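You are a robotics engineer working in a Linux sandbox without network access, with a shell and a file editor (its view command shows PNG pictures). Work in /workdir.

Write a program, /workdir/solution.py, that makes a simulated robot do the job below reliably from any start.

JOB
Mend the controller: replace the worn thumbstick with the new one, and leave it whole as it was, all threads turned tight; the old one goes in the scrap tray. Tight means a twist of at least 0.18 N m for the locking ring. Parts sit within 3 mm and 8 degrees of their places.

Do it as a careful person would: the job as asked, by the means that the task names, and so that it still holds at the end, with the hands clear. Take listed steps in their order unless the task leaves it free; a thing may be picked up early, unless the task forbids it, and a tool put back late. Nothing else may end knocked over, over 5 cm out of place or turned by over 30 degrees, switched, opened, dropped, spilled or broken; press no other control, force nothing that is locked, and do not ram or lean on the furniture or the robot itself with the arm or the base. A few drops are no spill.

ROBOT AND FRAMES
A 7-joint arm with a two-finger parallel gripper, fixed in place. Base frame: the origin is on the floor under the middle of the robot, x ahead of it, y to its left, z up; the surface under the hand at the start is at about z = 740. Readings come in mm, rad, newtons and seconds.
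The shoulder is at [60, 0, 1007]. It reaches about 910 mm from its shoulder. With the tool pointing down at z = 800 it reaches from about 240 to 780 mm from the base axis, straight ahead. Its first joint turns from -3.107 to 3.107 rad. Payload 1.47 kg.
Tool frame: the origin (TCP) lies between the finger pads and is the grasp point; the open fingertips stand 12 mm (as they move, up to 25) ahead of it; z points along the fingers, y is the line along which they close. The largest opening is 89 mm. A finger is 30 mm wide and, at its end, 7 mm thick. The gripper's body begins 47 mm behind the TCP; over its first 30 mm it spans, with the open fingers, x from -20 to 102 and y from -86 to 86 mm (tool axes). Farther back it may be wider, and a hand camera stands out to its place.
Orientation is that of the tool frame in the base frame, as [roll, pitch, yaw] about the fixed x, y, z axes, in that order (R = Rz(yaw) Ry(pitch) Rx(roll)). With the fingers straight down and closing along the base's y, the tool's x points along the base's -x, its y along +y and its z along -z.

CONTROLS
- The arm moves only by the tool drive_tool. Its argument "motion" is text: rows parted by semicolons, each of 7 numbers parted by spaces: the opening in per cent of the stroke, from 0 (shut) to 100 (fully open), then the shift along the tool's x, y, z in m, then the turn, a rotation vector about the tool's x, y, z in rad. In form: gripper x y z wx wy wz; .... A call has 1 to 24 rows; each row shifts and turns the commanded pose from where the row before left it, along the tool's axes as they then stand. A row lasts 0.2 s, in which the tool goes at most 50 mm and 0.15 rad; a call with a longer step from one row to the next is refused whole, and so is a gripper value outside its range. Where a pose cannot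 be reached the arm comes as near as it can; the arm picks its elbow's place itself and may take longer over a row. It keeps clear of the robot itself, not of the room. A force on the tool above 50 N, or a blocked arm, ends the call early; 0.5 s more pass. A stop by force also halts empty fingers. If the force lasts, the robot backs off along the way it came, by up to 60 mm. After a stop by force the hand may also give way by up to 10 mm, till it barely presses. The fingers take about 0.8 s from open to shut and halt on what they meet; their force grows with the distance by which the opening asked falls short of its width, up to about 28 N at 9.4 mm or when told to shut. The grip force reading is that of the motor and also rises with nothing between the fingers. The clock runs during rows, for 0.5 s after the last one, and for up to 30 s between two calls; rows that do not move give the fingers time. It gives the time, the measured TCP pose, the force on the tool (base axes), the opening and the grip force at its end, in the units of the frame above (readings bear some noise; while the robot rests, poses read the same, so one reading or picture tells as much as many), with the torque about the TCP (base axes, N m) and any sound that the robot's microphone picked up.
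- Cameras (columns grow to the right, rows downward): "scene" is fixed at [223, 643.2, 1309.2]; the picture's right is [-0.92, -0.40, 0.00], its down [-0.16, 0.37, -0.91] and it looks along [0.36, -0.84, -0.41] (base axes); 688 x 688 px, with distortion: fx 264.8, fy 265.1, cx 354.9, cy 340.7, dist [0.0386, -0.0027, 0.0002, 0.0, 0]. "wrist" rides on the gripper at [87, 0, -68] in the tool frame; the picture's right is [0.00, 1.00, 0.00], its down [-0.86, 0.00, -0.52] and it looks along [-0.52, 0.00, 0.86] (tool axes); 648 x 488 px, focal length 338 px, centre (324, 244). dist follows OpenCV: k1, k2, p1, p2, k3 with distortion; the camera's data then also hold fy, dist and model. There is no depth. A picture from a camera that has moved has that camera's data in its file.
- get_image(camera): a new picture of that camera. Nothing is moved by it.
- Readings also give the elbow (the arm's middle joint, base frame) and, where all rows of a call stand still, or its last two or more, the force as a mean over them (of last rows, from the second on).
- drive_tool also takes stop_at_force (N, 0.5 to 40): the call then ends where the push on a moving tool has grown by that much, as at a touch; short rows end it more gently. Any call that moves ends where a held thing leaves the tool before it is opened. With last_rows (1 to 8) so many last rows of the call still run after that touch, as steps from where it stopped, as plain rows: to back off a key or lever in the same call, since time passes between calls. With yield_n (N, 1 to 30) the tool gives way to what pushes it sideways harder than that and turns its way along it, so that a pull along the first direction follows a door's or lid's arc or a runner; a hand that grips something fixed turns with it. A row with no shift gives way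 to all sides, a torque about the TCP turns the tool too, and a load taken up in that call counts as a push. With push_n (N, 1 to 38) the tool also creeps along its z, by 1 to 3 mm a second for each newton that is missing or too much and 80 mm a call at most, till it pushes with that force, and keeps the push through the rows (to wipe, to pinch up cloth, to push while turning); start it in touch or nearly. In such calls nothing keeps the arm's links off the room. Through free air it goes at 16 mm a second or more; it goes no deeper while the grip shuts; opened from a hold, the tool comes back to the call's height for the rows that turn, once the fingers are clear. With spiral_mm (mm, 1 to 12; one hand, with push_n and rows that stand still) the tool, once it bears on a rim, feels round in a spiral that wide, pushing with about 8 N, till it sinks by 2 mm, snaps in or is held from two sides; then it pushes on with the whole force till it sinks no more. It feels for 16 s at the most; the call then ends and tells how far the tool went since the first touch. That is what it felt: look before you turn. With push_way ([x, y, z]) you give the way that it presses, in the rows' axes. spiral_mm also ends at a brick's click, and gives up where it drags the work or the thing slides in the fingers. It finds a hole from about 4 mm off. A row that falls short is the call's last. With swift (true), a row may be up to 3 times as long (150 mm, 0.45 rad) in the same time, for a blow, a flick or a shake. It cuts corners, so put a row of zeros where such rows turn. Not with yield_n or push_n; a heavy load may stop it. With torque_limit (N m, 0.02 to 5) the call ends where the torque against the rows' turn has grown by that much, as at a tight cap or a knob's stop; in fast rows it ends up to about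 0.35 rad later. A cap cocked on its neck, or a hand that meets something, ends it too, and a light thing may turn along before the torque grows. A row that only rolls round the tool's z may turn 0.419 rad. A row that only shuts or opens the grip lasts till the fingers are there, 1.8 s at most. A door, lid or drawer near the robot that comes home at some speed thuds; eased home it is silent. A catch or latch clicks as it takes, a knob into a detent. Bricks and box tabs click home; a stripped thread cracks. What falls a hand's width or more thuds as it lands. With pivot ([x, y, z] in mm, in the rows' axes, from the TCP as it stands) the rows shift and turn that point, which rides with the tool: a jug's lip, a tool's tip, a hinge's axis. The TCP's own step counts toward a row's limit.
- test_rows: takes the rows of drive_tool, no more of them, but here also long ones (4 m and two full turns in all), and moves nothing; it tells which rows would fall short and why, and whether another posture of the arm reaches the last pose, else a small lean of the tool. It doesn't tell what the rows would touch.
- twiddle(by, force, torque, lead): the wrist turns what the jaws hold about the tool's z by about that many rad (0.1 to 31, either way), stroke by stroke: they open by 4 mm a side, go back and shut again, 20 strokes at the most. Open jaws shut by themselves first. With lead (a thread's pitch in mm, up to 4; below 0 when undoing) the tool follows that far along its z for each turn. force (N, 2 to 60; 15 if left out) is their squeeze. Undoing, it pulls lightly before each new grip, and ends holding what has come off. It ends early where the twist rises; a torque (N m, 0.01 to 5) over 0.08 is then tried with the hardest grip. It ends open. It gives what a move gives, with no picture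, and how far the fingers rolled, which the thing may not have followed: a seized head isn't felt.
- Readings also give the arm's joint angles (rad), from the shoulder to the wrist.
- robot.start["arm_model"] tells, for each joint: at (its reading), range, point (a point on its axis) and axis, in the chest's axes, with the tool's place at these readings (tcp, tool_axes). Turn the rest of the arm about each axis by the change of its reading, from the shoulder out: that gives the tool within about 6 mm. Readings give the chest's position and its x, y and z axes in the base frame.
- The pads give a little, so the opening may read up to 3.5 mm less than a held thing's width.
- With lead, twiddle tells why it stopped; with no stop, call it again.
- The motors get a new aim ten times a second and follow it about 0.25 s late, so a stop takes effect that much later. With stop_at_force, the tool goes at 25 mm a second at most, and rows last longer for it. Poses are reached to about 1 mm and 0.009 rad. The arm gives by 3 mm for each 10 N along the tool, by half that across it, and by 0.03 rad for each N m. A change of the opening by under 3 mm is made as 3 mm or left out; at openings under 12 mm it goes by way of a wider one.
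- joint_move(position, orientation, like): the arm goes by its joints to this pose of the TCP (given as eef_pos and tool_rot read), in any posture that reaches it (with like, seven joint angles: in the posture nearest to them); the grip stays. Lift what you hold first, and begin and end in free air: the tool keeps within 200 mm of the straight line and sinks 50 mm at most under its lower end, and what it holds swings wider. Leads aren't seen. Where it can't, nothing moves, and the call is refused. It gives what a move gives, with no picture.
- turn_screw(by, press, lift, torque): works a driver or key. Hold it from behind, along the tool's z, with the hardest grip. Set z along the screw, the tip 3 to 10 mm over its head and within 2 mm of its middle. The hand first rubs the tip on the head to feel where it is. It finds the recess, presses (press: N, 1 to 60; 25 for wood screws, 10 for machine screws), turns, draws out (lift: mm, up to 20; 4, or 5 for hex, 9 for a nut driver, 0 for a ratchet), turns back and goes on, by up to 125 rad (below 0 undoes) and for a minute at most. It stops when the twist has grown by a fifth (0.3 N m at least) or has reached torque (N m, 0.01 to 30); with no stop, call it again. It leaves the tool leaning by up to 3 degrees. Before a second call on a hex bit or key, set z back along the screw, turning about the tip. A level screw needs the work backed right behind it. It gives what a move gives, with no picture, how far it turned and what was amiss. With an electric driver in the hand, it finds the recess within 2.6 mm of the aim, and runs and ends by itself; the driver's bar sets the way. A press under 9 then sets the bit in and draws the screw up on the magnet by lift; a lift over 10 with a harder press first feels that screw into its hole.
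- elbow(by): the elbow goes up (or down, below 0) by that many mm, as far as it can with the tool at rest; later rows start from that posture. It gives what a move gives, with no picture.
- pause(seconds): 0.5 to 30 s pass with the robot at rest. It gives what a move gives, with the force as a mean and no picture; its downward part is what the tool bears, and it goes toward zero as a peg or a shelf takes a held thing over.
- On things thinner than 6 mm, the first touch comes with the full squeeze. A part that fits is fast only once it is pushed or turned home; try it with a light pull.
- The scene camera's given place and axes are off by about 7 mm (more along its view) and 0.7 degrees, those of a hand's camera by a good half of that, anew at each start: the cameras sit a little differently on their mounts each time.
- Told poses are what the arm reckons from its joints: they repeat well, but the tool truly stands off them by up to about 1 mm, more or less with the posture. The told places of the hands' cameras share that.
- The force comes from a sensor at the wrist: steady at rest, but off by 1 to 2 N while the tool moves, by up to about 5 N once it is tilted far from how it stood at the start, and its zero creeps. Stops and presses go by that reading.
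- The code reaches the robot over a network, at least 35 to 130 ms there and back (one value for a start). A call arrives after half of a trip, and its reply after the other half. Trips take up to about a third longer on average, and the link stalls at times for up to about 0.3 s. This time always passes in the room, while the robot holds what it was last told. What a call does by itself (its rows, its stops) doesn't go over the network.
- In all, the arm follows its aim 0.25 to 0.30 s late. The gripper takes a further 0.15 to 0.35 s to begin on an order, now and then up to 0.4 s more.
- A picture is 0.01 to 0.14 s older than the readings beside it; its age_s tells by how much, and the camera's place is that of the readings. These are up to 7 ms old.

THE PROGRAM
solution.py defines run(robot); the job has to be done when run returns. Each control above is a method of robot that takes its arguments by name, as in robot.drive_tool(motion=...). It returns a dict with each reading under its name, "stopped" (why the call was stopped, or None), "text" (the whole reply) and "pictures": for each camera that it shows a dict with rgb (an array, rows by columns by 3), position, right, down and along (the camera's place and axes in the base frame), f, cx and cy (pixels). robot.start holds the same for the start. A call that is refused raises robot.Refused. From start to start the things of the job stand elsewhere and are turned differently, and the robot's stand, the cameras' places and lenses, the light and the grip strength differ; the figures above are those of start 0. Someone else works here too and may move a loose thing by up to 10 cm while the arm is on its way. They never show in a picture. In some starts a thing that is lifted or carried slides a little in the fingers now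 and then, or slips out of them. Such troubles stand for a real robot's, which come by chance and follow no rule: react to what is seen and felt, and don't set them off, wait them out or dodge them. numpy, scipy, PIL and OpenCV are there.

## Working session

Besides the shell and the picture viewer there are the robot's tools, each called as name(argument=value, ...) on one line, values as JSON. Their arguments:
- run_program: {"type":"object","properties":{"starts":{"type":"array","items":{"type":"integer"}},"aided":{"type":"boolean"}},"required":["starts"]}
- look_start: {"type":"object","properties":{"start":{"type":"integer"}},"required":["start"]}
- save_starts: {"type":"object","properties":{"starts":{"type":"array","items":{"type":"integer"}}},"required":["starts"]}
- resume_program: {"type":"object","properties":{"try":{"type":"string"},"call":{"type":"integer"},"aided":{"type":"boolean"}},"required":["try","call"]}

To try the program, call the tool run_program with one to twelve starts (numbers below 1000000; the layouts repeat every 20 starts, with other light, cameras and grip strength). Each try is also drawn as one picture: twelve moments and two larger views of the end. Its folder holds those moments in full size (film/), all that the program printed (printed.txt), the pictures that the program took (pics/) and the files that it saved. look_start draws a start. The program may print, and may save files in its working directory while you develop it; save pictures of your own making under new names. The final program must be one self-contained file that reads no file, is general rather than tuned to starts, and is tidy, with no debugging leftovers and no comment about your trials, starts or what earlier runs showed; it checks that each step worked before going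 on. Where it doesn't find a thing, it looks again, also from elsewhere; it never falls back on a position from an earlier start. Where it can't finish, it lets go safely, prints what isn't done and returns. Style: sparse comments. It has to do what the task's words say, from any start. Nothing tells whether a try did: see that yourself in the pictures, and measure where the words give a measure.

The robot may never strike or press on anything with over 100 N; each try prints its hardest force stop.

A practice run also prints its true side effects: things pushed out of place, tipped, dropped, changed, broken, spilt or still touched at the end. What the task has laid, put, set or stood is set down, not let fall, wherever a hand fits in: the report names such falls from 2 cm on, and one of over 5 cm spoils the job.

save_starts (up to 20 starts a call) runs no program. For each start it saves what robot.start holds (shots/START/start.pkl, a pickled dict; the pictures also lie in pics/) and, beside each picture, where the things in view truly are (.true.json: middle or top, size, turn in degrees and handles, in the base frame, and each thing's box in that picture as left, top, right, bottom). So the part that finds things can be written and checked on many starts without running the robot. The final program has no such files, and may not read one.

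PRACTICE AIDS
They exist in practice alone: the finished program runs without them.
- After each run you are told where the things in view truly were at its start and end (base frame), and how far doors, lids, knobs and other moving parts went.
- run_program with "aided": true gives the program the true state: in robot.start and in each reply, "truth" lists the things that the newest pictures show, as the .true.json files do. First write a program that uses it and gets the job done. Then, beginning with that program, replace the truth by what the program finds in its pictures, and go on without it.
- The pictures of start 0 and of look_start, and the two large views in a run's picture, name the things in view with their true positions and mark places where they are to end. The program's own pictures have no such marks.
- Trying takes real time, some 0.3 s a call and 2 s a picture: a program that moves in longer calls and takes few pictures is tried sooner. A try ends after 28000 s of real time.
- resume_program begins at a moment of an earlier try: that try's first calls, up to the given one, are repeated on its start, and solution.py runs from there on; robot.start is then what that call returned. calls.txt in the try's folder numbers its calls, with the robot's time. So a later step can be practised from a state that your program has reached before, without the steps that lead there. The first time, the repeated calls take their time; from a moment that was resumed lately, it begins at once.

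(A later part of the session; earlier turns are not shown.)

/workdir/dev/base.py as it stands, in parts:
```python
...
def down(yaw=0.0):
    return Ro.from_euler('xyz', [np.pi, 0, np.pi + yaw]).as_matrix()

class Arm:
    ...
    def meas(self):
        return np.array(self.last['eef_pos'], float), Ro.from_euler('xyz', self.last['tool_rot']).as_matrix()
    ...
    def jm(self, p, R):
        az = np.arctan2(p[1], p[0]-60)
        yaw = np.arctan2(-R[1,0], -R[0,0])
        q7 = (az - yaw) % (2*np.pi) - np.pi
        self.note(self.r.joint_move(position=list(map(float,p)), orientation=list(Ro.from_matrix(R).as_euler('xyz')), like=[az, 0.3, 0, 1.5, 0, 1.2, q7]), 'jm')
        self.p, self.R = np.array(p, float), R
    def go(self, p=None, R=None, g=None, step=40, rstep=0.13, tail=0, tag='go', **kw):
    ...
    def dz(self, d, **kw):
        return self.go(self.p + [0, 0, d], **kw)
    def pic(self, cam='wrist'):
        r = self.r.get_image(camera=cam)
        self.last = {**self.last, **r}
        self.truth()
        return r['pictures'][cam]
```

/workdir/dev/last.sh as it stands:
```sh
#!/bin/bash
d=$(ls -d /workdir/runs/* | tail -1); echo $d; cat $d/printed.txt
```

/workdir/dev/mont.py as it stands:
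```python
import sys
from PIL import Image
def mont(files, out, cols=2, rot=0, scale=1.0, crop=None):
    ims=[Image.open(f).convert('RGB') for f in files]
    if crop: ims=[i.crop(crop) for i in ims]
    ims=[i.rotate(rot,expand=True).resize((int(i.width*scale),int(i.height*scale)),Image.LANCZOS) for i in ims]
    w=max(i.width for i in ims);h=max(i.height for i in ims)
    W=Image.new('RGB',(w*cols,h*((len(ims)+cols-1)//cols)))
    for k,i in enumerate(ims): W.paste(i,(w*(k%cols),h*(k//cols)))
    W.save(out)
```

```bash
cd /workdir; dev/last.sh | grep -E "^(ins|turn|more|  \||   )" | sed -e 's/| worn  625 -70 759 -90 0//' | cut -c1-250
```

```text
  | new t 630 151 785 -87 0  | face  500 -90 749 -88 0  | locki 500 21 746 -31 0    | contr 587 150 763 -88 0
  | new t 630 151 785 -87 0  | face  625 152 821 -88 0  | locki 500 21 746 -31 0    | contr 587 150 763 -88 0
ins t 228.4 [625.5, 150.8, 807.6] [3.14, 0.0, 1.569] F [-0.2, 0.1, 0.6] T [0.01, -0.04, 0.01] w 42.3 gf 28.5 stopped in row 19: TOUCH
  | new t 630 151 785 -88 0  | face  625 151 784 -88 0  | locki 500 21 746 -31 0    | contr 587 150 763 -88 0
  | new t 630 151 785 -88 0  | face  625 151 784 -88 0  | locki 500 21 746 -31 0    | contr 587 150 763 -88 0
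  | new t 630 151 785 -88 0  | face  625 151 784 -88 0  | locki 500 21 746 -31 0    | contr 587 150 763 -88 0
  | new t 630 151 785 -88 0  | face  625 151 784 -88 0  | locki 500 21 746 -31 0    | contr 587 150 763 -88 0
  | new t 630 151 785 -88 0  | face  625 151 784 -88 0  | locki 625 151 825 -31 0    | contr 587 150 763 -88 0
ins t 245.0 [624.8, 151.1, 800.2] [-3.14, -0.005, 2.621] F [-0.4, 0.0, 0.6] T [-0.02, -0.06, 0.01] w 56.4 gf 28.0 stopped in row 20: TOUCH
  | new t 631 152 785 -88 0  | face  625 152 784 -88 0  | locki 625 151 781 -31 0    | contr 587 150 763 -88 0
turn t 249.2 [625.2, 150.5, 799.8] [3.138, -0.004, 0.524] F [0.6, -2.1, 2.6] T [-0.05, -0.07, 0.02] w 56.4 gf 28.4 
  | new t 629 151 785 -91 0  | face  624 151 784 -91 0  | locki 624 150 780 -151 0    | contr 586 151 764 -91 0
turn t 258.4 [625.0, 150.9, 798.2] [3.137, -0.005, 0.524] F [0.9, -1.9, 0.0] T [-0.06, -0.09, 0.02] w 55.9 gf 27.9 
  | new t 629 151 785 -91 0  | face  624 151 784 -90 0  | locki 624 151 780 89 0    | contr 586 151 764 -91 0
turn t 267.9 [624.9, 151.2, 797.1] [3.138, -0.005, 0.522] F [0.0, -0.6, -0.1] T [-0.05, -0.09, 0.02] w 55.9 gf 27.1 
  | new t 629 151 785 -90 0  | face  624 151 784 -90 0  | locki 624 151 779 -30 0    | contr 586 151 764 -90 0
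turn t 277.2 [624.6, 150.9, 796.6] [3.136, -0.002, 0.52] F [0.1, -0.9, 0.1] T [-0.03, -0.06, 0.0] w 56.4 gf 28.4 
  | new t 630 152 785 -90 1  | face  625 151 784 -90 1  | locki 625 151 779 -151 1    | contr 587 151 764 -90 1
turn t 286.3 [624.7, 151.2, 795.7] [3.136, 0.002, 0.518] F [0.6, -1.7, 0.0] T [-0.08, -0.05, 0.0] w 55.9 gf 27.3 
  | new t 630 152 785 -90 0  | face  625 151 784 -90 0  | locki 625 151 778 89 0    | contr 587 151 764 -90 0
turn t 295.8 [624.9, 151.0, 795.3] [3.136, 0.002, 0.52] F [0.1, -1.0, 0.1] T [-0.05, -0.07, 0.03] w 55.9 gf 27.9 
  | new t 630 151 785 -90 0  | face  624 151 784 -90 0  | locki 625 151 777 -31 0    | contr 587 151 764 -90 0
turn t 302.3 [624.5, 151.1, 795.5] [-3.138, 0.005, 2.456] F [0.9, 0.9, -0.1] T [-0.02, -0.09, -0.11] w 56.4 gf 28.0 stopped in row 3: the torque grew by the amount asked; the commanded pose is now the measured one
  | new t 629 152 785 -88 0  | face  624 151 784 -88 0  | locki 624 151 777 -40 0    | contr 586 150 764 -88 0
more t 303.9 [624.7, 149.7, 795.3] [-3.138, 0.002, 2.44] F [-0.59, 0.92, 0.32] T [-0.01, -0.05, -0.04] w 56.4 gf 27.4 
more t 305.4 [624.7, 149.7, 795.3] [-3.138, 0.002, 2.423] F [-0.21, 0.06, 0.18] T [-0.04, 0.02, 0.01] w 56.4 gf 27.5 
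more t 306.8 [624.7, 149.8, 795.3] [-3.138, 0.002, 2.403] F [-0.33, 0.17, 0.1] T [-0.03, -0.04, 0.02] w 56.4 gf 27.7 
more t 308.3 [624.8, 149.2, 795.2] [-3.138, 0.004, 2.384] F [-0.62, -0.78, 0.23] T [-0.04, -0.05, 0.1] w 56.4 gf 27.3 
  | new t 630 150 785 -92 0  | face  625 149 784 -92 0  | locki 625 149 777 -44 0    | contr 587 151 764 -92 0
```

```bash
cd /workdir; tail -1 runs/011_start0/calls.txt; cat > dev/e10.py <<'EOF'
def run(robot):
    a = Arm(robot)
    a.g = 0
    for k in range(26):
        a.go(R=a.R @ Ro.from_rotvec([0,0,0.02 if k < 14 else 0.04]).as_matrix(), tail=2, tag='more')
        if k % 4 == 3: a.pic()
EOF
cat dev/base.py dev/e10.py > solution.py
```

```text
183 308.4 s get_image
```

resume_program(try="011_start0", call=182, aided=true)

```text
start 0: the program ran to its end; ended at 342 s after 32 calls; force stops 0; side effects: hc ring is still touched; picture: runs/012_start0/film.png
truly, at the start (base frame, mm): new thumbstick middle [528.0, 260.0, 759.0], turned -98.0 degrees; face plate middle [625.0, 150.0, 784.0], turned -90.0 degrees; locking ring middle [625.0, 150.0, 777.0], turned -90.0 degrees; worn thumbstick middle [630.0, 150.0, 785.0], turned -90.0 degrees; scrap tray top [625.0, -70.0, 744.0], turned -90.0 degrees; scrap tray middle [625.0, -70.0, 752.0], turned -90.0 degrees
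truly, at the end (base frame, mm): new thumbstick middle [630.0, 149.0, 786.0], turned -93.0 degrees; face plate middle [625.0, 149.0, 786.0], turned -93.0 degrees; locking ring middle [625.0, 149.0, 778.0], turned -52.0 degrees; worn thumbstick middle [625.0, -70.0, 759.0], turned -90.0 degrees; scrap tray top [625.0, -70.0, 744.0], turned -90.0 degrees; controller body middle [587.0, 150.0, 764.0], turned -93.0 degrees; spares tray middle [528.0, 260.0, 746.0], turned -104.0 degrees; scrap tray middle [625.0, -70.0, 752.0], turned -90.0 degrees; leaflet middle [859.0, 93.0, 873.0], turned -96.0 degrees
0.007, 2.183] F [-0.29, 0.36, 0.08] T [0.0, -0.04, 0.27] w 55.9 gf 26.3 
more t 322.4 [624.1, 149.9, 795.8] [-3.136, 0.007, 2.171] F [-0.28, 0.27, 0.08] T [-0.03, -0.03, 0.28] w 55.9 gf 25.9 
more t 323.6 [624.1, 150.1, 795.8] [-3.136, 0.007, 2.15] F [-0.51, 0.49, -0.01] T [-0.02, -0.04, 0.31] w 55.7 gf 25.6 
  | new t 630 149 785 -93 1  | face  625 149 785 -93 1  | locki 625 149 778 -47 1  | worn  625 -70 759 -90 0  | contr 587 150 764 -93 1
more t 325.0 [624.2, 149.8, 795.9] [-3.136, 0.007, 2.138] F [-0.52, 0.56, 0.06] T [-0.03, -0.06, 0.57] w 55.7 gf 25.4 
more t 326.3 [624.3, 149.9, 795.9] [-3.135, 0.009, 2.12] F [-0.78, -0.3, 2.05] T [-0.08, -0.03, 0.61] w 55.7 gf 25.8 
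more t 327.5 [624.2, 150.2, 795.9] [-3.137, 0.009, 2.084] F [-0.06, -0.03, 0.63] T [-0.04, -0.1, 0.72] w 55.7 gf 26.4 
more t 328.8 [624.4, 150.0, 796.0] [-3.137, 0.007, 2.046] F [-0.6, 0.43, 1.63] T [-0.01, -0.04, 0.82] w 55.7 gf 25.4 
  | new t 630 149 786 -93 1  | face  625 149 785 -93 1  | locki 625 149 778 -50 1  | worn  625 -70 759 -90 0  | contr 587 150 764 -93 1
more t 330.2 [624.4, 150.2, 795.9] [-3.137, 0.009, 2.004] F [-0.57, 0.39, 2.16] T [-0.02, -0.01, 0.74] w 55.9 gf 26.1 
more t 331.4 [624.4, 150.4, 795.9] [-3.138, 0.007, 1.962] F [-0.27, 1.07, 1.0] T [0.02, -0.13, 0.76] w 55.9 gf 27.2 
more t 332.7 [624.5, 149.4, 796.0] [-3.138, 0.009, 1.918] F [-0.39, 0.82, 0.48] T [0.0, -0.07, 0.62] w 56.4 gf 27.1 
more t 334.0 [624.6, 150.2, 795.6] [-3.14, 0.009, 1.88] F [-0.18, -0.14, 1.72] T [-0.03, -0.05, 0.59] w 56.4 gf 27.8 
  | new t 630 149 786 -93 2  | face  625 149 785 -93 2  | locki 625 149 778 -52 2  | worn  625 -70 759 -90 0  | contr 587 150 764 -93 2
more t 335.4 [624.8, 149.7, 795.5] [-3.14, 0.009, 1.838] F [-0.11, 0.76, 0.86] T [-0.01, -0.08, 0.53] w 56.4 gf 27.6 
more t 336.7 [624.8, 149.7, 795.6] [-3.14, 0.009, 1.796] F [-0.3, 0.37, 0.33] T [-0.02, -0.08, 0.48] w 56.4 gf 27.9 
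more t 337.9 [624.9, 149.9, 795.7] [-3.14, 0.009, 1.754] F [-0.39, 0.26, 0.29] T [-0.03, -0.09, 0.44] w 56.4 gf 27.6 
more t 339.2 [624.9, 150.0, 795.7] [3.141, 0.009, 1.707] F [-0.19, 0.38, 0.15] T [0.01, -0.08, 0.27] w 55.9 gf 26.3 
  | new t 630 149 786 -93 2  | face  625 149 786 -93 2  | locki 625 149 778 -52 2  | worn  625 -70 759 -90 0  | contr 587 150 764 -93 2
more t 340.6 [624.8, 150.1, 795.7] [3.14, 0.009, 1.669] F [1.76, 1.27, 1.34] T [-0.01, -0.11, 0.27] w 55.7 gf 25.2 
more t 341.8 [624.6, 150.8, 795.7] [3.138, 0.007, 1.64] F [0.38, 1.36, 0.56] T [0.03, -0.11, 0.5] w 55.7 gf 25.5
```

```bash
cd /workdir; dev/last.sh | head -12 | sed -e 's/| worn  625 -70 759 -90 0//' | cut -c1-250
```

```text
/workdir/runs/012_start0
more t 309.5 [624.6, 148.9, 795.1] [-3.136, 0.005, 2.372] F [-0.17, -2.42, 0.18] T [-0.1, -0.06, 0.46] w 56.4 gf 28.1 
more t 310.8 [624.6, 148.9, 795.2] [-3.135, 0.009, 2.356] F [0.5, -2.06, -0.05] T [-0.11, -0.05, 0.51] w 56.4 gf 27.9 
more t 312.0 [624.3, 149.1, 795.2] [-3.135, 0.001, 2.335] F [0.22, -2.1, 0.13] T [-0.13, -0.03, 0.51] w 56.4 gf 27.4 
more t 313.3 [624.1, 149.5, 795.5] [-3.133, 0.004, 2.314] F [-1.09, -2.23, 0.58] T [-0.11, -0.02, 0.44] w 56.4 gf 27.4 
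  | new t 629 149 785 -93 1  | face  625 149 784 -92 1  | locki 625 149 777 -46 1    | contr 587 150 764 -92 1
more t 314.7 [623.8, 149.7, 795.6] [-3.14, 0.005, 2.291] F [-0.65, -0.92, 0.3] T [-0.08, 0.0, 0.46] w 56.4 gf 28.0 
more t 316.0 [624.3, 149.5, 795.5] [-3.135, 0.005, 2.271] F [-1.99, -1.36, 0.52] T [-0.06, 0.0, 0.41] w 56.4 gf 26.9 
more t 317.2 [624.1, 149.8, 795.6] [-3.135, 0.005, 2.251] F [-0.71, -0.3, 0.06] T [-0.04, -0.05, 0.42] w 56.4 gf 26.9 
more t 318.5 [624.1, 149.8, 795.7] [-3.137, 0.007, 2.233] F [-0.48, -0.04, 0.02] T [-0.01, -0.03, 0.4] w 56.4 gf 26.6 
  | new t 630 149 785 -93 1  | face  625 149 785 -93 1  | locki 625 149 777 -47 1    | contr 587 150 764 -92 1
more t 319.9 [624.1, 149.9, 795.7] [-3.136, 0.007, 2.206] F [-0.26, 0.22, 0.2] T [0.0, -0.06, 0.3] w 55.9 gf 27.0 
```

```bash
cd /workdir
cat > dev/e11.py <<'EOF'
def run(robot):
    a = Arm(robot)
    W = {}
    def upd():
        for t in a.last.get('truth') or []:
            if 'centre' in t: W[t['name']] = t
            elif t['name'] == 'scrap tray': W['scrap'] = {'centre': t['top']}
    def pos(n): return np.array(W[n]['centre'], float)
    import json
    log = []
    def pic(tag, held=None):
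        p = a.pic(); upd()
        log.append(dict(tag=tag, truth=a.last['truth'], eef=a.last['eef_pos'], rot=a.last['tool_rot'], w=a.last['gripper_width'], cam=list(p['position'])))
        json.dump(log, open('log.json', 'w'))
        if held: inhand(tag, held)
    def inhand(tag, held):
        upd()
        p, R = a.meas()
        print('HELD', tag, held, np.round(R.T @ (pos(held) - p), 1), W[held]['yaw'], W[held]['tilt'], 'w', a.last['gripper_width'], a.last['stopped'])
    upd()
    W0 = dict(W)
    c = pos('locking ring')
    h = -np.pi/2
    R = down(h)
    a.jm([480, 330, 1030], R); pic('survey')
    a.go([520, 200, 980], R); pic('survey2')
    for yaw, z, dx in ((h, 880, 0), (h+1.05, 850, 0), (h-1.05, 850, 0), (h, 812, 0)):
        a.go([c[0], c[1], z], down(yaw), tail=2); pic('calib')
    hi, lo = h+1.05, h-1.05
    z = 798
    for k in range(7):
        a.go([c[0], c[1], z], down(lo), g=76, rstep=0.4)
        a.go(g=0, tag='shut')
        z += 0.6
        a.go([c[0], c[1], z], down(hi), tail=2, tag='turn')
        if k < 6: a.go(g=76, tag='open')
    def carry(name, to, Rto, zc=845):
        pic('grasped', name)
        a.go([a.p[0], a.p[1], zc], step=15); pic('lifted', name)
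        a.go([to[0], to[1], zc], Rto, step=25); pic('carried', name)
        a.go([to[0], to[1], to[2] + 14], step=15); pic('over', name)
        a.go([to[0], to[1], to[2] - 5], step=1.5, stop_at_force=4, tag='set'); pic('set', name)
    rs = [c[0]-130, c[1]-130]; ps = [c[0]-130, c[1]-250]
    carry('locking ring', [*rs, 765], R)
    a.go(g=78); a.dz(60); pic('ring on table')
    c = pos('face plate')
    a.go([c[0], c[1], 845], R, g=64); pic('plate on')
    a.go([c[0], c[1], 808], R); pic('plate pre'); a.go(g=0)
    carry('face plate', [*ps, 773], R)
    a.go(g=64); a.dz(60); pic('plate on table')
    s = pos('worn thumbstick')
    a.go([s[0], s[1], 845], R, g=40); pic('worn on')
    a.go([s[0], s[1], 814], R); pic('worn pre'); a.go(g=0)
    carry('worn thumbstick', [*pos('scrap')[:2], 788], R)
    a.go(g=40); a.dz(60); pic('worn in tray')
    a.go([s[0], s[1], 845], R, g=80); pic('socket')
    a.go([s[0], s[1], 815], R, g=80); pic('socket')
    a.dz(30)
    n = pos('new thumbstick')
    yb = np.radians(W['controller body']['yaw'])
    if np.hypot(n[0]-60, n[1]) > 715:
        d = (n[:2] - [60, 0]); d = d / np.linalg.norm(d) * 690 + [60, 0]
        a.go([*d, 850], R, g=40); pic('new far')
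        return
    R2 = down(np.radians(W['new thumbstick']['yaw']))
    a.go([n[0], n[1], 845], R2, g=40); pic('new')
    n = pos('new thumbstick'); R2 = down(np.radians(W['new thumbstick']['yaw']))
    a.go([n[0], n[1], 845], R2); a.go([n[0], n[1], 788], R2); pic('new pre'); a.go(g=0)
    carry('new thumbstick', [s[0], s[1], 814], down(yb))
    a.go(g=40); a.dz(31); pic('new in')
    n = pos('face plate')
    a.go([n[0], n[1], 845], R, g=64); pic('plate on table')
    n = pos('face plate'); R2 = down(np.radians(W['face plate']['yaw']))
    a.go([n[0], n[1], 845], R2); a.go([n[0], n[1], 772.5], R2); pic('plate pre'); a.go(g=0)
    c = pos('new thumbstick') - [5, 0, 0]
    carry('face plate', [c[0], c[1], 808], down(yb))
    a.go(g=64); a.dz(37); pic('plate in')
    n = pos('locking ring')
    a.go([n[0], n[1], 845], R, g=78); pic('ring on table')
    n = pos('locking ring')
    a.go([n[0], n[1], 845], R); a.go([n[0], n[1], 766], R); pic('ring pre'); a.go(g=0)
    c = pos('face plate')
    carry('locking ring', [c[0], c[1], 801], R)
    a.go(g=78); a.dz(40); pic('ring in')
EOF
cat dev/base.py dev/e11.py > solution.py
```

```text
(no output)
```

run_program(starts=[1,2,3,5,6,8,9,10], aided=true)

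```text
start 1: the program crashed; ended at 17 s after 13 calls; force stops 0; side effects: none; picture: runs/013_start1/film.png
truly, at the start (base frame, mm): new thumbstick middle [687.0, 368.0, 759.0], turned -49.0 degrees; face plate middle [675.0, 200.0, 784.0], turned -90.0 degrees; locking ring middle [675.0, 200.0, 777.0], turned -90.0 degrees; worn thumbstick middle [680.0, 200.0, 785.0], turned -90.0 degrees; scrap tray top [675.0, -20.0, 744.0], turned -90.0 degrees; controller body middle [637.0, 200.0, 763.0], turned -90.0 degrees; spares tray middle [687.0, 368.0, 746.0], turned -55.0 degrees
truly, at the end (base frame, mm): new thumbstick middle [687.0, 368.0, 759.0], turned -49.0 degrees; face plate middle [675.0, 200.0, 784.0], turned -90.0 degrees; locking ring middle [675.0, 200.0, 777.0], turned -90.0 degrees; worn thumbstick middle [680.0, 200.0, 785.0], turned -90.0 degrees; scrap tray top [675.0, -20.0, 744.0], turned -90.0 degrees; controller body middle [637.0, 200.0, 763.0], turned -90.0 degrees; spares tray middle [687.0, 368.0, 746.0], turned -55.0 degrees; leaflet middle [903.0, 203.0, 873.0], turned -94.0 degrees; scrap tray middle [675.0, -20.0, 752.0], turned -90.0 degrees
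jm t 2.4 [480.1, 329.8, 1029.8] [-3.136, -0.002, 1.573] F [-0.1, 0.0, 0.2] T [-0.01, -0.02, 0.0] w 88.8 gf 0.1 
  | new t 687 368 759 -49 0  | face  675 200 784 -90 0  | locki 675 200 777 -90 0  | worn  680 200 785 -90 0  | contr 637 200 763 -90 0
go t 3.9 [519.3, 200.1, 980.1] [-3.136, -0.003, 1.574] F [0.2, 0.2, -0.1] T [-0.03, 0.04, -0.01] w 88.8 gf 0.1 
  | new t 687 368 759 -49 0  | face  675 200 784 -90 0  | locki 675 200 777 -90 0  | worn  680 200 785 -90 0  | contr 637 200 763 -90 0
go t 6.0 [674.5, 199.9, 879.4] [-3.138, 0.0, 1.574] F [0.44, 0.11, -0.1] T [0.0, 0.02, 0.0] w 88.8 gf 0.1 
  | new t 687 368 759 -49 0  | face  675 200 784 -90 0  | locki 675 200 777 -90 0  | worn  680 200 785 -90 0  | contr 637 200 763 -90 0
go t 8.9 [674.9, 199.8, 850.3] [3.138, 0.002, 2.623] F [0.04, 0.1, 0.03] T [0.0, -0.01, 0.0] w 88.8 gf 0.0 
  | new t 687 368 759 -49 0  | face  675 200 784 -90 0  | locki 675 200 777 -90 0  | worn  680 200 785 -90 0  | contr 637 200 763 -90 0
go t 13.4 [675.0, 200.3, 849.8] [-3.138, -0.002, 0.522] F [0.08, -0.05, 0.0] T [-0.02, 0.01, -0.01] w 88.8 gf 0.1 
  | new t 687 368 759 -49 0  | face  675 200 784 -90 0  | locki 675 200 777 -90 0  | worn  680 200 785 -90 0  | contr 637 200 763 -90 0
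go t 16.3 [674.9, 200.0, 811.7] [-3.141, 0.003, 1.574] F [-0.05, 0.11, 0.15] T [0.0, -0.01, 0.0] w 88.8 gf 0.1 
  | new t 687 368 759 -49 0  | face  675 200 784 -90 0  | locki 675 200 777 -90 0  | worn  680 200 785 -90 0  | contr 637 200 763 -90 0
Traceback (most recent call last):
  File "solution.py", line 98, in run
    a.go([c[0], c[1], z], down(lo), g=76, rstep=0.4)
    ~~~~^^^^^^^^^^^^^^^^^^^^^^^^^^^^^^^^^^^^^^^^^^^^
  File "solution.py", line 54, in go
    res = self.note(self.r.drive_tool(motion='; '.join(' '.join('%.4f' % v for v in r) for r in rows[i:i+24]), **kw), tag)
                    ~~~~~~~~~~~~~~~~~^^^^^^^^^^^^^^^^^^^^^^^^^^^^^^^^^^^^^^^^^^^^^^^^^^^^^^^^^^^^^^^^^^^^^^^^^^^^^^^
Refused: row 1 steps farther than a row can; nothing moved

start 2: the program crashed; ended at 17 s after 13 calls; force stops 0; side effects: none; picture: runs/013_start2/film.png
truly, at the start (base frame, mm): new thumbstick middle [614.0, 376.0, 759.0], turned -75.0 degrees; face plate middle [725.0, 200.0, 784.0], turned -90.0 degrees; locking ring middle [725.0, 200.0, 777.0], turned -90.0 degrees; worn thumbstick middle [730.0, 200.0, 785.0], turned -90.0 degrees; scrap tray top [725.0, -20.0, 744.0], turned -90.0 degrees; spares tray middle [614.0, 376.0, 746.0], turned -81.0 degrees; controller body middle [687.0, 200.0, 763.0], turned -90.0 degrees
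truly, at the end (base frame, mm): new thumbstick middle [614.0, 376.0, 759.0], turned -75.0 degrees; face plate middle [725.0, 200.0, 784.0], turned -90.0 degrees; locking ring middle [725.0, 200.0, 777.0], turned -90.0 degrees; worn thumbstick middle [730.0, 200.0, 785.0], turned -90.0 degrees; scrap tray top [725.0, -20.0, 744.0], turned -90.0 degrees; controller body middle [687.0, 200.0, 763.0], turned -90.0 degrees; spares tray middle [614.0, 376.0, 746.0], turned -81.0 degrees; leaflet middle [946.0, 143.0, 873.0], turned -77.0 degrees; scrap tray middle [725.0, -20.0, 752.0], turned -90.0 degrees
jm t 2.5 [480.2, 330.8, 1029.6] [-3.138, 0.005, 1.567] F [0.0, -0.2, 0.3] T [0.03, 0.02, 0.01] w 88.9 gf 0.1 
  | new t 614 376 759 -75 0  | face  725 200 784 -90 0  | locki 725 200 777 -90 0  | worn  730 200 785 -90 0  | contr 687 200 763 -90 0
go t 4.2 [520.1, 200.0, 980.2] [3.138, -0.002, 1.569] F [0.2, 0.3, 0.3] T [-0.05, 0.03, 0.0] w 88.9 gf 0.1 
  | new t 614 376 759 -75 0  | face  725 200 784 -90 0  | locki 725 200 777 -90 0  | worn  730 200 785 -90 0  | contr 687 200 763 -90 0
go t 6.5 [725.2, 200.1, 880.8] [3.138, -0.002, 1.569] F [0.43, -0.16, 0.13] T [0.01, -0.01, 0.0] w 88.9 gf 0.1 
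  | new t 614 376 759 -75 0  | face  725 200 784 -90 0  | locki 725 200 777 -90 0  | worn  730 200 785 -90 0  | contr 687 200 763 -90 0
go t 9.3 [724.8, 200.2, 849.7] [3.14, 0.0, 2.62] F [0.03, -0.17, 0.18] T [0.03, -0.03, 0.02] w 88.9 gf 0.1 
  | new t 614 376 759 -75 0  | face  725 200 784 -90 0  | locki 725 200 777 -90 0  | worn  730 200 785 -90 0  | contr 687 200 763 -90 0
go t 13.8 [725.1, 199.9, 850.1] [3.14, -0.003, 0.52] F [-0.09, -0.06, -0.02] T [0.0, -0.01, 0.01] w 88.9 gf 0.0 
  | new t 614 376 759 -75 0  | face  725 200 784 -90 0  | locki 725 200 777 -90 0  | worn  730 200 785 -90 0  | contr 687 200 763 -90 0
go t 16.6 [725.1, 200.0, 811.4] [-3.14, 0.002, 1.571] F [0.29, -0.09, 0.0] T [0.0, 0.04, 0.0] w 88.9 gf 0.1 
  | new t 614 376 759 -75 0  | face  725 200 784 -90 0  | locki 725 200 777 -90 0  | worn  730 200 785 -90 0  | contr 687 200 763 -90 0
Traceback (most recent call last):
  File "solution.py", line 98, in run
    a.go([c[0], c[1], z], down(lo), g=76, rstep=0.4)
    ~~~~^^^^^^^^^^^^^^^^^^^^^^^^^^^^^^^^^^^^^^^^^^^^
  File "solution.py", line 54, in go
    res = self.note(self.r.drive_tool(motion='; '.join(' '.join('%.4f' % v for v in r) for r in rows[i:i+24]), **kw), tag)
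                    ~~~~~~~~~~~~~~~~~^^^^^^^^^^^^^^^^^^^^^^^^^^^^^^^^^^^^^^^^^^^^^^^^^^^^^^^^^^^^^^^^^^^^^^^^^^^^^^^
Refused: row 1 steps farther than a row can; nothing moved

start 3: the program crashed; ended at 16 s after 13 calls; force stops 0; side effects: none; picture: runs/013_start3/film.png
truly, at the start (base frame, mm): new thumbstick middle [561.0, 423.0, 759.0], turned -117.0 degrees; face plate middle [625.0, 200.0, 784.0], turned -90.0 degrees; locking ring middle [625.0, 200.0, 777.0], turned -90.0 degrees; worn thumbstick middle [630.0, 200.0, 785.0], turned -90.0 degrees; scrap tray top [625.0, -20.0, 744.0], turned -90.0 degrees; controller body middle [587.0, 200.0, 763.0], turned -90.0 degrees; spares tray middle [561.0, 423.0, 746.0], turned -123.0 degrees; scrap tray middle [625.0, -20.0, 752.0], turned -90.0 degrees; leaflet middle [815.0, 169.0, 873.0], turned -92.0 degrees
truly, at the end (base frame, mm): new thumbstick middle [561.0, 423.0, 759.0], turned -117.0 degrees; face plate middle [625.0, 200.0, 784.0], turned -90.0 degrees; locking ring middle [625.0, 200.0, 777.0], turned -90.0 degrees; worn thumbstick middle [630.0, 200.0, 785.0], turned -90.0 degrees; scrap tray top [625.0, -20.0, 744.0], turned -90.0 degrees; controller body middle [587.0, 200.0, 763.0], turned -90.0 degrees; leaflet middle [815.0, 169.0, 873.0], turned -92.0 degrees; scrap tray middle [625.0, -20.0, 752.0], turned -90.0 degrees; spares tray middle [561.0, 423.0, 746.0], turned -123.0 degrees
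jm t 2.6 [480.3, 329.8, 1030.0] [-3.14, 0.005, 1.571] F [0.2, -0.3, -0.2] T [0.05, 0.02, 0.0] w 88.8 gf 0.0 
  | new t 561 423 759 -117 0  | face  625 200 784 -90 0  | locki 625 200 777 -90 0  | worn  630 200 785 -90 0  | contr 587 200 763 -90 0
go t 4.1 [519.5, 201.1, 980.5] [-3.141, 0.002, 1.574] F [0.6, -0.3, 0.0] T [0.05, 0.08, 0.0] w 88.8 gf 0.1 
  | new t 561 423 759 -117 0  | face  625 200 784 -90 0  | locki 625 200 777 -90 0  | worn  630 200 785 -90 0  | contr 587 200 763 -90 0
go t 6.0 [624.8, 200.4, 880.2] [3.14, -0.002, 1.571] F [0.69, -0.1, -0.37] T [0.04, 0.01, 0.0] w 88.8 gf 0.0 
  | new t 561 423 759 -117 0  | face  625 200 784 -90 0  | locki 625 200 777 -90 0  | worn  630 200 785 -90 0  | contr 587 200 763 -90 0
go t 8.9 [624.9, 200.5, 849.7] [-3.14, 0.004, 2.62] F [0.5, -0.18, 0.02] T [0.02, 0.05, 0.0] w 88.8 gf 0.0 
  | new t 561 423 759 -117 0  | face  625 200 784 -90 0  | locki 625 200 777 -90 0  | worn  630 200 785 -90 0  | contr 587 200 763 -90 0
go t 13.4 [624.8, 200.3, 849.6] [-3.141, -0.002, 0.523] F [0.39, -0.26, 0.02] T [0.03, 0.08, 0.01] w 88.8 gf 0.0 
  | new t 561 423 759 -117 0  | face  625 200 784 -90 0  | locki 625 200 777 -90 0  | worn  630 200 785 -90 0  | contr 587 200 763 -90 0
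go t 16.3 [625.5, 199.8, 812.2] [-3.141, 0.004, 1.569] F [0.2, 0.15, -0.23] T [-0.03, 0.03, 0.0] w 88.8 gf 0.0 
  | new t 561 423 759 -117 0  | face  625 200 784 -90 0  | locki 625 200 777 -90 0  | worn  630 200 785 -90 0  | contr 587 200 763 -90 0
Traceback (most recent call last):
  File "solution.py", line 98, in run
    a.go([c[0], c[1], z], down(lo), g=76, rstep=0.4)
    ~~~~^^^^^^^^^^^^^^^^^^^^^^^^^^^^^^^^^^^^^^^^^^^^
  File "solution.py", line 54, in go
    res = self.note(self.r.drive_tool(motion='; '.join(' '.join('%.4f' % v for v in r) for r in rows[i:i+24]), **kw), tag)
                    ~~~~~~~~~~~~~~~~~^^^^^^^^^^^^^^^^^^^^^^^^^^^^^^^^^^^^^^^^^^^^^^^^^^^^^^^^^^^^^^^^^^^^^^^^^^^^^^^
Refused: row 1 steps farther than a row can; nothing moved

start 5: the program crashed; ended at 16 s after 13 calls; force stops 0; side effects: none; picture: runs/013_start5/film.png
truly, at the start (base frame, mm): new thumbstick middle [601.0, 295.0, 759.0], turned -51.0 degrees; face plate middle [675.0, 150.0, 784.0], turned -90.0 degrees; locking ring middle [675.0, 150.0, 777.0], turned -90.0 degrees; worn thumbstick middle [680.0, 150.0, 785.0], turned -90.0 degrees; scrap tray top [675.0, -70.0, 744.0], turned -90.0 degrees; controller body middle [637.0, 150.0, 763.0], turned -90.0 degrees; scrap tray middle [675.0, -70.0, 752.0], turned -90.0 degrees; spares tray middle [601.0, 295.0, 746.0], turned -57.0 degrees
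truly, at the end (base frame, mm): new thumbstick middle [601.0, 295.0, 759.0], turned -51.0 degrees; face plate middle [675.0, 150.0, 784.0], turned -90.0 degrees; locking ring middle [675.0, 150.0, 777.0], turned -90.0 degrees; worn thumbstick middle [680.0, 150.0, 785.0], turned -90.0 degrees; scrap tray top [675.0, -70.0, 744.0], turned -90.0 degrees; controller body middle [637.0, 150.0, 763.0], turned -90.0 degrees; spares tray middle [601.0, 295.0, 746.0], turned -57.0 degrees; leaflet middle [864.0, 158.0, 873.0], turned -91.0 degrees; scrap tray middle [675.0, -70.0, 752.0], turned -90.0 degrees
jm t 2.5 [480.0, 330.1, 1030.1] [-3.138, 0.0, 1.571] F [0.1, 0.0, -0.4] T [-0.01, 0.02, 0.0] w 88.8 gf 0.1 
  | new t 601 295 759 -51 0  | face  675 150 784 -90 0  | locki 675 150 777 -90 0  | worn  680 150 785 -90 0  | contr 637 150 763 -90 0
go t 3.9 [519.7, 200.8, 979.9] [-3.14, -0.002, 1.573] F [-0.2, 0.9, 0.1] T [-0.13, -0.03, 0.01] w 88.8 gf 0.0 
  | new t 601 295 759 -51 0  | face  675 150 784 -90 0  | locki 675 150 777 -90 0  | worn  680 150 785 -90 0  | contr 637 150 763 -90 0
go t 6.0 [675.2, 150.0, 880.0] [-3.14, 0.0, 1.571] F [0.54, 0.18, -0.33] T [-0.03, -0.01, 0.01] w 88.8 gf 0.2 
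  | new t 601 295 759 -51 0  | face  675 150 784 -90 0  | locki 675 150 777 -90 0  | worn  680 150 785 -90 0  | contr 637 150 763 -90 0
go t 8.8 [675.6, 149.9, 850.1] [-3.138, 0.003, 2.616] F [-0.05, 0.29, -0.14] T [-0.06, -0.01, 0.01] w 88.8 gf 0.1 
  | new t 601 295 759 -51 0  | face  675 150 784 -90 0  | locki 675 150 777 -90 0  | worn  680 150 785 -90 0  | contr 637 150 763 -90 0
go t 13.3 [674.7, 150.5, 849.7] [-3.138, 0.0, 0.52] F [-0.35, 0.24, -0.15] T [-0.05, -0.04, 0.0] w 88.8 gf 0.0 
  | new t 601 295 759 -51 0  | face  675 150 784 -90 0  | locki 675 150 777 -90 0  | worn  680 150 785 -90 0  | contr 637 150 763 -90 0
go t 16.1 [675.2, 149.6, 811.9] [-3.14, 0.003, 1.569] F [-0.01, 0.33, -0.17] T [-0.04, -0.01, 0.01] w 88.8 gf 0.1 
  | new t 601 295 759 -51 0  | face  675 150 784 -90 0  | locki 675 150 777 -90 0  | worn  680 150 785 -90 0  | contr 637 150 763 -90 0
Traceback (most recent call last):
  File "solution.py", line 98, in run
    a.go([c[0], c[1], z], down(lo), g=76, rstep=0.4)
    ~~~~^^^^^^^^^^^^^^^^^^^^^^^^^^^^^^^^^^^^^^^^^^^^
  File "solution.py", line 54, in go
    res = self.note(self.r.drive_tool(motion='; '.join(' '.join('%.4f' % v for v in r) for r in rows[i:i+24]), **kw), tag)
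                    ~~~~~~~~~~~~~~~~~^^^^^^^^^^^^^^^^^^^^^^^^^^^^^^^^^^^^^^^^^^^^^^^^^^^^^^^^^^^^^^^^^^^^^^^^^^^^^^^
Refused: row 1 steps farther than a row can; nothing moved

start 6: the program crashed; ended at 16 s after 13 calls; force stops 0; side effects: none; picture: runs/013_start6/film.png
truly, at the start (base frame, mm): new thumbstick middle [606.0, 436.0, 759.0], turned -118.0 degrees; face plate middle [625.0, 200.0, 784.0], turned -90.0 degrees; locking ring middle [625.0, 200.0, 777.0], turned -90.0 degrees; worn thumbstick middle [630.0, 200.0, 785.0], turned -90.0 degrees; scrap tray top [625.0, -20.0, 744.0], turned -90.0 degrees; controller body middle [587.0, 200.0, 763.0], turned -90.0 degrees
truly, at the end (base frame, mm): new thumbstick middle [606.0, 436.0, 759.0], turned -118.0 degrees; face plate middle [625.0, 200.0, 784.0], turned -90.0 degrees; locking ring middle [625.0, 200.0, 777.0], turned -90.0 degrees; worn thumbstick middle [630.0, 200.0, 785.0], turned -90.0 degrees; scrap tray top [625.0, -20.0, 744.0], turned -90.0 degrees; controller body middle [587.0, 200.0, 763.0], turned -90.0 degrees; leaflet middle [844.0, 252.0, 873.0], turned -86.0 degrees; scrap tray middle [625.0, -20.0, 752.0], turned -90.0 degrees; spares tray middle [606.0, 436.0, 746.0], turned -124.0 degrees
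jm t 2.2 [480.2, 329.5, 1030.2] [-3.14, 0.002, 1.571] F [-0.2, -0.1, -0.1] T [0.02, -0.04, 0.0] w 88.8 gf 0.0 
  | new t 606 436 759 -118 0  | face  625 200 784 -90 0  | locki 625 200 777 -90 0  | worn  630 200 785 -90 0  | contr 587 200 763 -90 0
go t 3.8 [519.4, 200.1, 979.8] [-3.14, -0.002, 1.574] F [-0.3, -0.3, 0.2] T [0.03, -0.02, -0.01] w 88.8 gf 0.0 
  | new t 606 436 759 -118 0  | face  625 200 784 -90 0  | locki 625 200 777 -90 0  | worn  630 200 785 -90 0  | contr 587 200 763 -90 0
go t 5.7 [625.5, 200.2, 879.7] [-3.14, 0.0, 1.573] F [0.57, -0.11, -0.1] T [0.01, -0.01, 0.0] w 88.8 gf 0.1 
  | new t 606 436 759 -118 0  | face  625 200 784 -90 0  | locki 625 200 777 -90 0  | worn  630 200 785 -90 0  | contr 587 200 763 -90 0
go t 8.7 [625.0, 200.1, 850.5] [3.14, -0.002, 2.62] F [0.12, 0.09, 0.11] T [0.02, 0.04, 0.0] w 88.8 gf 0.1 
  | new t 606 436 759 -118 0  | face  625 200 784 -90 0  | locki 625 200 777 -90 0  | worn  630 200 785 -90 0  | contr 587 200 763 -90 0
go t 13.2 [625.3, 199.9, 849.8] [-3.14, -0.004, 0.522] F [0.2, -0.23, 0.21] T [0.04, 0.04, 0.0] w 88.8 gf 0.1 
  | new t 606 436 759 -118 0  | face  625 200 784 -90 0  | locki 625 200 777 -90 0  | worn  630 200 785 -90 0  | contr 587 200 763 -90 0
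go t 16.1 [625.0, 200.1, 811.9] [-3.141, 0.002, 1.571] F [0.0, 0.02, 0.2] T [-0.01, -0.02, 0.0] w 88.8 gf 0.0 
  | new t 606 436 759 -118 0  | face  625 200 784 -90 0  | locki 625 200 777 -90 0  | worn  630 200 785 -90 0  | contr 587 200 763 -90 0
Traceback (most recent call last):
  File "solution.py", line 98, in run
    a.go([c[0], c[1], z], down(lo), g=76, rstep=0.4)
    ~~~~^^^^^^^^^^^^^^^^^^^^^^^^^^^^^^^^^^^^^^^^^^^^
  File "solution.py", line 54, in go
    res = self.note(self.r.drive_tool(motion='; '.join(' '.join('%.4f' % v for v in r) for r in rows[i:i+24]), **kw), tag)
                    ~~~~~~~~~~~~~~~~~^^^^^^^^^^^^^^^^^^^^^^^^^^^^^^^^^^^^^^^^^^^^^^^^^^^^^^^^^^^^^^^^^^^^^^^^^^^^^^^
Refused: row 1 steps farther than a row can; nothing moved

start 8: the program crashed; ended at 19 s after 13 calls; force stops 0; side effects: none; picture: runs/013_start8/film.png
truly, at the start (base frame, mm): new thumbstick middle [606.0, 402.0, 759.0], turned -110.0 degrees; face plate middle [625.0, 200.0, 784.0], turned -90.0 degrees; locking ring middle [625.0, 200.0, 777.0], turned -90.0 degrees; worn thumbstick middle [630.0, 200.0, 785.0], turned -90.0 degrees; scrap tray top [625.0, -20.0, 744.0], turned -90.0 degrees; scrap tray middle [625.0, -20.0, 752.0], turned -90.0 degrees
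truly, at the end (base frame, mm): new thumbstick middle [606.0, 402.0, 759.0], turned -110.0 degrees; face plate middle [625.0, 200.0, 784.0], turned -90.0 degrees; locking ring middle [625.0, 200.0, 777.0], turned -90.0 degrees; worn thumbstick middle [630.0, 200.0, 785.0], turned -90.0 degrees; scrap tray top [625.0, -20.0, 744.0], turned -90.0 degrees; controller body middle [587.0, 200.0, 763.0], turned -90.0 degrees; leaflet middle [793.0, 269.0, 873.0], turned -96.0 degrees; spares tray middle [606.0, 402.0, 746.0], turned -116.0 degrees; scrap tray middle [625.0, -20.0, 752.0], turned -90.0 degrees
jm t 4.4 [480.4, 330.8, 1029.7] [3.141, 0.005, 1.567] F [0.0, -0.1, 0.0] T [0.02, 0.0, 0.0] w 88.9 gf 0.0 
  | new t 606 402 759 -110 0  | face  625 200 784 -90 0  | locki 625 200 777 -90 0  | worn  630 200 785 -90 0  | contr 587 200 763 -90 0
go t 6.1 [520.2, 200.5, 979.8] [-3.136, -0.001, 1.574] F [0.1, 0.1, 0.2] T [0.0, 0.01, -0.01] w 88.9 gf 0.1 
  | new t 606 402 759 -110 0  | face  625 200 784 -90 0  | locki 625 200 777 -90 0  | worn  630 200 785 -90 0  | contr 587 200 763 -90 0
go t 8.0 [625.3, 199.6, 880.3] [-3.138, 0.0, 1.572] F [0.44, 0.05, -0.19] T [0.01, -0.04, 0.0] w 88.9 gf 0.1 
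  | new t 606 402 759 -110 0  | face  625 200 784 -90 0  | locki 625 200 777 -90 0  | worn  630 200 785 -90 0  | contr 587 200 763 -90 0
go t 11.0 [625.4, 200.0, 849.8] [-3.142, 0.0, 2.623] F [-0.01, -0.04, 0.08] T [0.0, 0.01, 0.0] w 88.9 gf 0.0 
  | new t 606 402 759 -110 0  | face  625 200 784 -90 0  | locki 625 200 777 -90 0  | worn  630 200 785 -90 0  | contr 587 200 763 -90 0
go t 15.5 [624.6, 199.9, 850.1] [-3.14, -0.004, 0.518] F [-0.1, -0.13, -0.03] T [0.01, -0.02, 0.0] w 88.9 gf 0.1 
  | new t 606 402 759 -110 0  | face  625 200 784 -90 0  | locki 625 200 777 -90 0  | worn  630 200 785 -90 0  | contr 587 200 763 -90 0
go t 18.5 [625.2, 200.0, 812.3] [-3.138, 0.0, 1.569] F [-0.1, -0.17, -0.09] T [0.04, 0.0, 0.0] w 88.9 gf 0.0 
  | new t 606 402 759 -110 0  | face  625 200 784 -90 0  | locki 625 200 777 -90 0  | worn  630 200 785 -90 0  | contr 587 200 763 -90 0
Traceback (most recent call last):
  File "solution.py", line 98, in run
    a.go([c[0], c[1], z], down(lo), g=76, rstep=0.4)
    ~~~~^^^^^^^^^^^^^^^^^^^^^^^^^^^^^^^^^^^^^^^^^^^^
  File "solution.py", line 54, in go
    res = self.note(self.r.drive_tool(motion='; '.join(' '.join('%.4f' % v for v in r) for r in rows[i:i+24]), **kw), tag)
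                    ~~~~~~~~~~~~~~~~~^^^^^^^^^^^^^^^^^^^^^^^^^^^^^^^^^^^^^^^^^^^^^^^^^^^^^^^^^^^^^^^^^^^^^^^^^^^^^^^
Refused: row 1 steps farther than a row can; nothing moved

start 9: the program crashed; ended at 16 s after 13 calls; force stops 0; side effects: none; picture: runs/013_start9/film.png
truly, at the start (base frame, mm): new thumbstick middle [569.0, 348.0, 759.0], turned -57.0 degrees; face plate middle [625.0, 100.0, 784.0], turned -90.0 degrees; locking ring middle [625.0, 100.0, 777.0], turned -90.0 degrees; worn thumbstick middle [630.0, 100.0, 785.0], turned -90.0 degrees; scrap tray top [625.0, -120.0, 744.0], turned -90.0 degrees; controller body middle [587.0, 100.0, 763.0], turned -90.0 degrees
truly, at the end (base frame, mm): new thumbstick middle [569.0, 348.0, 759.0], turned -57.0 degrees; face plate middle [625.0, 100.0, 784.0], turned -90.0 degrees; locking ring middle [625.0, 100.0, 777.0], turned -90.0 degrees; worn thumbstick middle [630.0, 100.0, 785.0], turned -90.0 degrees; scrap tray top [625.0, -120.0, 744.0], turned -90.0 degrees; controller body middle [587.0, 100.0, 763.0], turned -90.0 degrees; leaflet middle [796.0, 77.0, 873.0], turned -93.0 degrees; scrap tray middle [625.0, -120.0, 752.0], turned -90.0 degrees; spares tray middle [569.0, 348.0, 746.0], turned -63.0 degrees
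jm t 2.4 [480.3, 330.0, 1029.7] [3.14, 0.0, 1.567] F [0.3, 0.2, 0.1] T [-0.02, 0.04, 0.0] w 88.9 gf 0.1 
  | new t 569 348 759 -57 0  | face  625 100 784 -90 0  | locki 625 100 777 -90 0  | worn  630 100 785 -90 0  | contr 587 100 763 -90 0
go t 3.8 [519.7, 200.4, 980.5] [3.138, -0.003, 1.573] F [-0.3, 0.1, 0.1] T [-0.01, -0.04, 0.0] w 88.9 gf 0.1 
  | new t 569 348 759 -57 0  | face  625 100 784 -90 0  | locki 625 100 777 -90 0  | worn  630 100 785 -90 0  | contr 587 100 763 -90 0
go t 5.8 [625.1, 100.2, 879.9] [3.138, 0.0, 1.571] F [0.43, 0.14, -0.15] T [-0.02, 0.01, 0.01] w 88.9 gf 0.0 
  | new t 569 348 759 -57 0  | face  625 100 784 -90 0  | locki 625 100 777 -90 0  | worn  630 100 785 -90 0  | contr 587 100 763 -90 0
go t 8.6 [624.8, 100.0, 849.8] [-3.141, 0.002, 2.62] F [0.12, 0.17, -0.28] T [-0.03, 0.01, 0.0] w 88.9 gf 0.1 
  | new t 569 348 759 -57 0  | face  625 100 784 -90 0  | locki 625 100 777 -90 0  | worn  630 100 785 -90 0  | contr 587 100 763 -90 0
go t 13.0 [624.7, 99.6, 849.9] [-3.138, 0.002, 0.518] F [-0.11, 0.06, 0.05] T [-0.02, 0.0, 0.0] w 88.9 gf 0.1 
  | new t 569 348 759 -57 0  | face  625 100 784 -90 0  | locki 625 100 777 -90 0  | worn  630 100 785 -90 0  | contr 587 100 763 -90 0
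go t 15.8 [625.4, 100.2, 811.7] [-3.14, 0.004, 1.571] F [-0.01, 0.13, 0.0] T [-0.03, -0.02, 0.0] w 88.9 gf 0.0 
  | new t 569 348 759 -57 0  | face  625 100 784 -90 0  | locki 625 100 777 -90 0  | worn  630 100 785 -90 0  | contr 587 100 763 -90 0
Traceback (most recent call last):
  File "solution.py", line 98, in run
    a.go([c[0], c[1], z], down(lo), g=76, rstep=0.4)
    ~~~~^^^^^^^^^^^^^^^^^^^^^^^^^^^^^^^^^^^^^^^^^^^^
  File "solution.py", line 54, in go
    res = self.note(self.r.drive_tool(motion='; '.join(' '.join('%.4f' % v for v in r) for r in rows[i:i+24]), **kw), tag)
                    ~~~~~~~~~~~~~~~~~^^^^^^^^^^^^^^^^^^^^^^^^^^^^^^^^^^^^^^^^^^^^^^^^^^^^^^^^^^^^^^^^^^^^^^^^^^^^^^^
Refused: row 1 steps farther than a row can; nothing moved

start 10: the program crashed; ended at 16 s after 13 calls; force stops 0; side effects: none; picture: runs/013_start10/film.png
truly, at the start (base frame, mm): new thumbstick middle [617.0, 335.0, 759.0], turned -74.0 degrees; face plate middle [625.0, 100.0, 784.0], turned -90.0 degrees; locking ring middle [625.0, 100.0, 777.0], turned -90.0 degrees; worn thumbstick middle [630.0, 100.0, 785.0], turned -90.0 degrees; scrap tray top [625.0, -120.0, 744.0], turned -90.0 degrees; spares tray middle [617.0, 335.0, 746.0], turned -80.0 degrees
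truly, at the end (base frame, mm): new thumbstick middle [617.0, 335.0, 759.0], turned -74.0 degrees; face plate middle [625.0, 100.0, 784.0], turned -90.0 degrees; locking ring middle [625.0, 100.0, 777.0], turned -90.0 degrees; worn thumbstick middle [630.0, 100.0, 785.0], turned -90.0 degrees; scrap tray top [625.0, -120.0, 744.0], turned -90.0 degrees; controller body middle [587.0, 100.0, 763.0], turned -90.0 degrees; scrap tray middle [625.0, -120.0, 752.0], turned -90.0 degrees; leaflet middle [869.0, 58.0, 873.0], turned -78.0 degrees; spares tray middle [617.0, 335.0, 746.0], turned -80.0 degrees
jm t 2.3 [480.2, 329.9, 1029.6] [-3.139, 0.0, 1.568] F [-0.2, -0.1, -0.3] T [0.02, -0.03, 0.01] w 88.9 gf 0.0 
  | new t 617 335 759 -74 0  | face  625 100 784 -90 0  | locki 625 100 777 -90 0  | worn  630 100 785 -90 0  | contr 587 100 763 -90 0
go t 3.8 [520.4, 200.0, 979.9] [-3.14, -0.002, 1.571] F [0.0, 0.0, -0.1] T [-0.01, 0.0, 0.0] w 88.9 gf 0.0 
  | new t 617 335 759 -74 0  | face  625 100 784 -90 0  | locki 625 100 777 -90 0  | worn  630 100 785 -90 0  | contr 587 100 763 -90 0
go t 5.8 [625.0, 99.5, 879.8] [-3.14, 0.0, 1.571] F [0.54, -0.02, -0.06] T [-0.02, -0.03, 0.01] w 88.9 gf 0.1 
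  | new t 617 335 759 -74 0  | face  625 100 784 -90 0  | locki 625 100 777 -90 0  | worn  630 100 785 -90 0  | contr 587 100 763 -90 0
go t 8.7 [625.1, 99.7, 849.8] [3.142, 0.002, 2.618] F [-0.1, 0.04, -0.17] T [-0.03, -0.03, 0.0] w 88.9 gf 0.2 
  | new t 617 335 759 -74 0  | face  625 100 784 -90 0  | locki 625 100 777 -90 0  | worn  630 100 785 -90 0  | contr 587 100 763 -90 0
go t 13.2 [624.7, 100.2, 850.3] [-3.14, -0.003, 0.52] F [0.05, 0.0, 0.1] T [0.03, 0.01, 0.01] w 88.9 gf 0.1 
  | new t 617 335 759 -74 0  | face  625 100 784 -90 0  | locki 625 100 777 -90 0  | worn  630 100 785 -90 0  | contr 587 100 763 -90 0
go t 16.0 [625.7, 100.0, 811.7] [-3.14, 0.002, 1.567] F [0.0, 0.2, 0.17] T [-0.01, -0.04, 0.0] w 88.9 gf 0.1 
  | new t 617 335 759 -74 0  | face  625 100 784 -90 0  | locki 625 100 777 -90 0  | worn  630 100 785 -90 0  | contr 587 100 763 -90 0
Traceback (most recent call last):
  File "solution.py", line 98, in run
    a.go([c[0], c[1], z], down(lo), g=76, rstep=0.4)
    ~~~~^^^^^^^^^^^^^^^^^^^^^^^^^^^^^^^^^^^^^^^^^^^^
  File "solution.py", line 54, in go
    res = self.note(self.r.drive_tool(motion='; '.join(' '.join('%.4f' % v for v in r) for r in rows[i:i+24]), **kw), tag)
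                    ~~~~~~~~~~~~~~~~~^^^^^^^^^^^^^^^^^^^^^^^^^^^^^^^^^^^^^^^^^^^^^^^^^^^^^^^^^^^^^^^^^^^^^^^^^^^^^^^
Refused: row 1 steps farther than a row can; nothing moved
```

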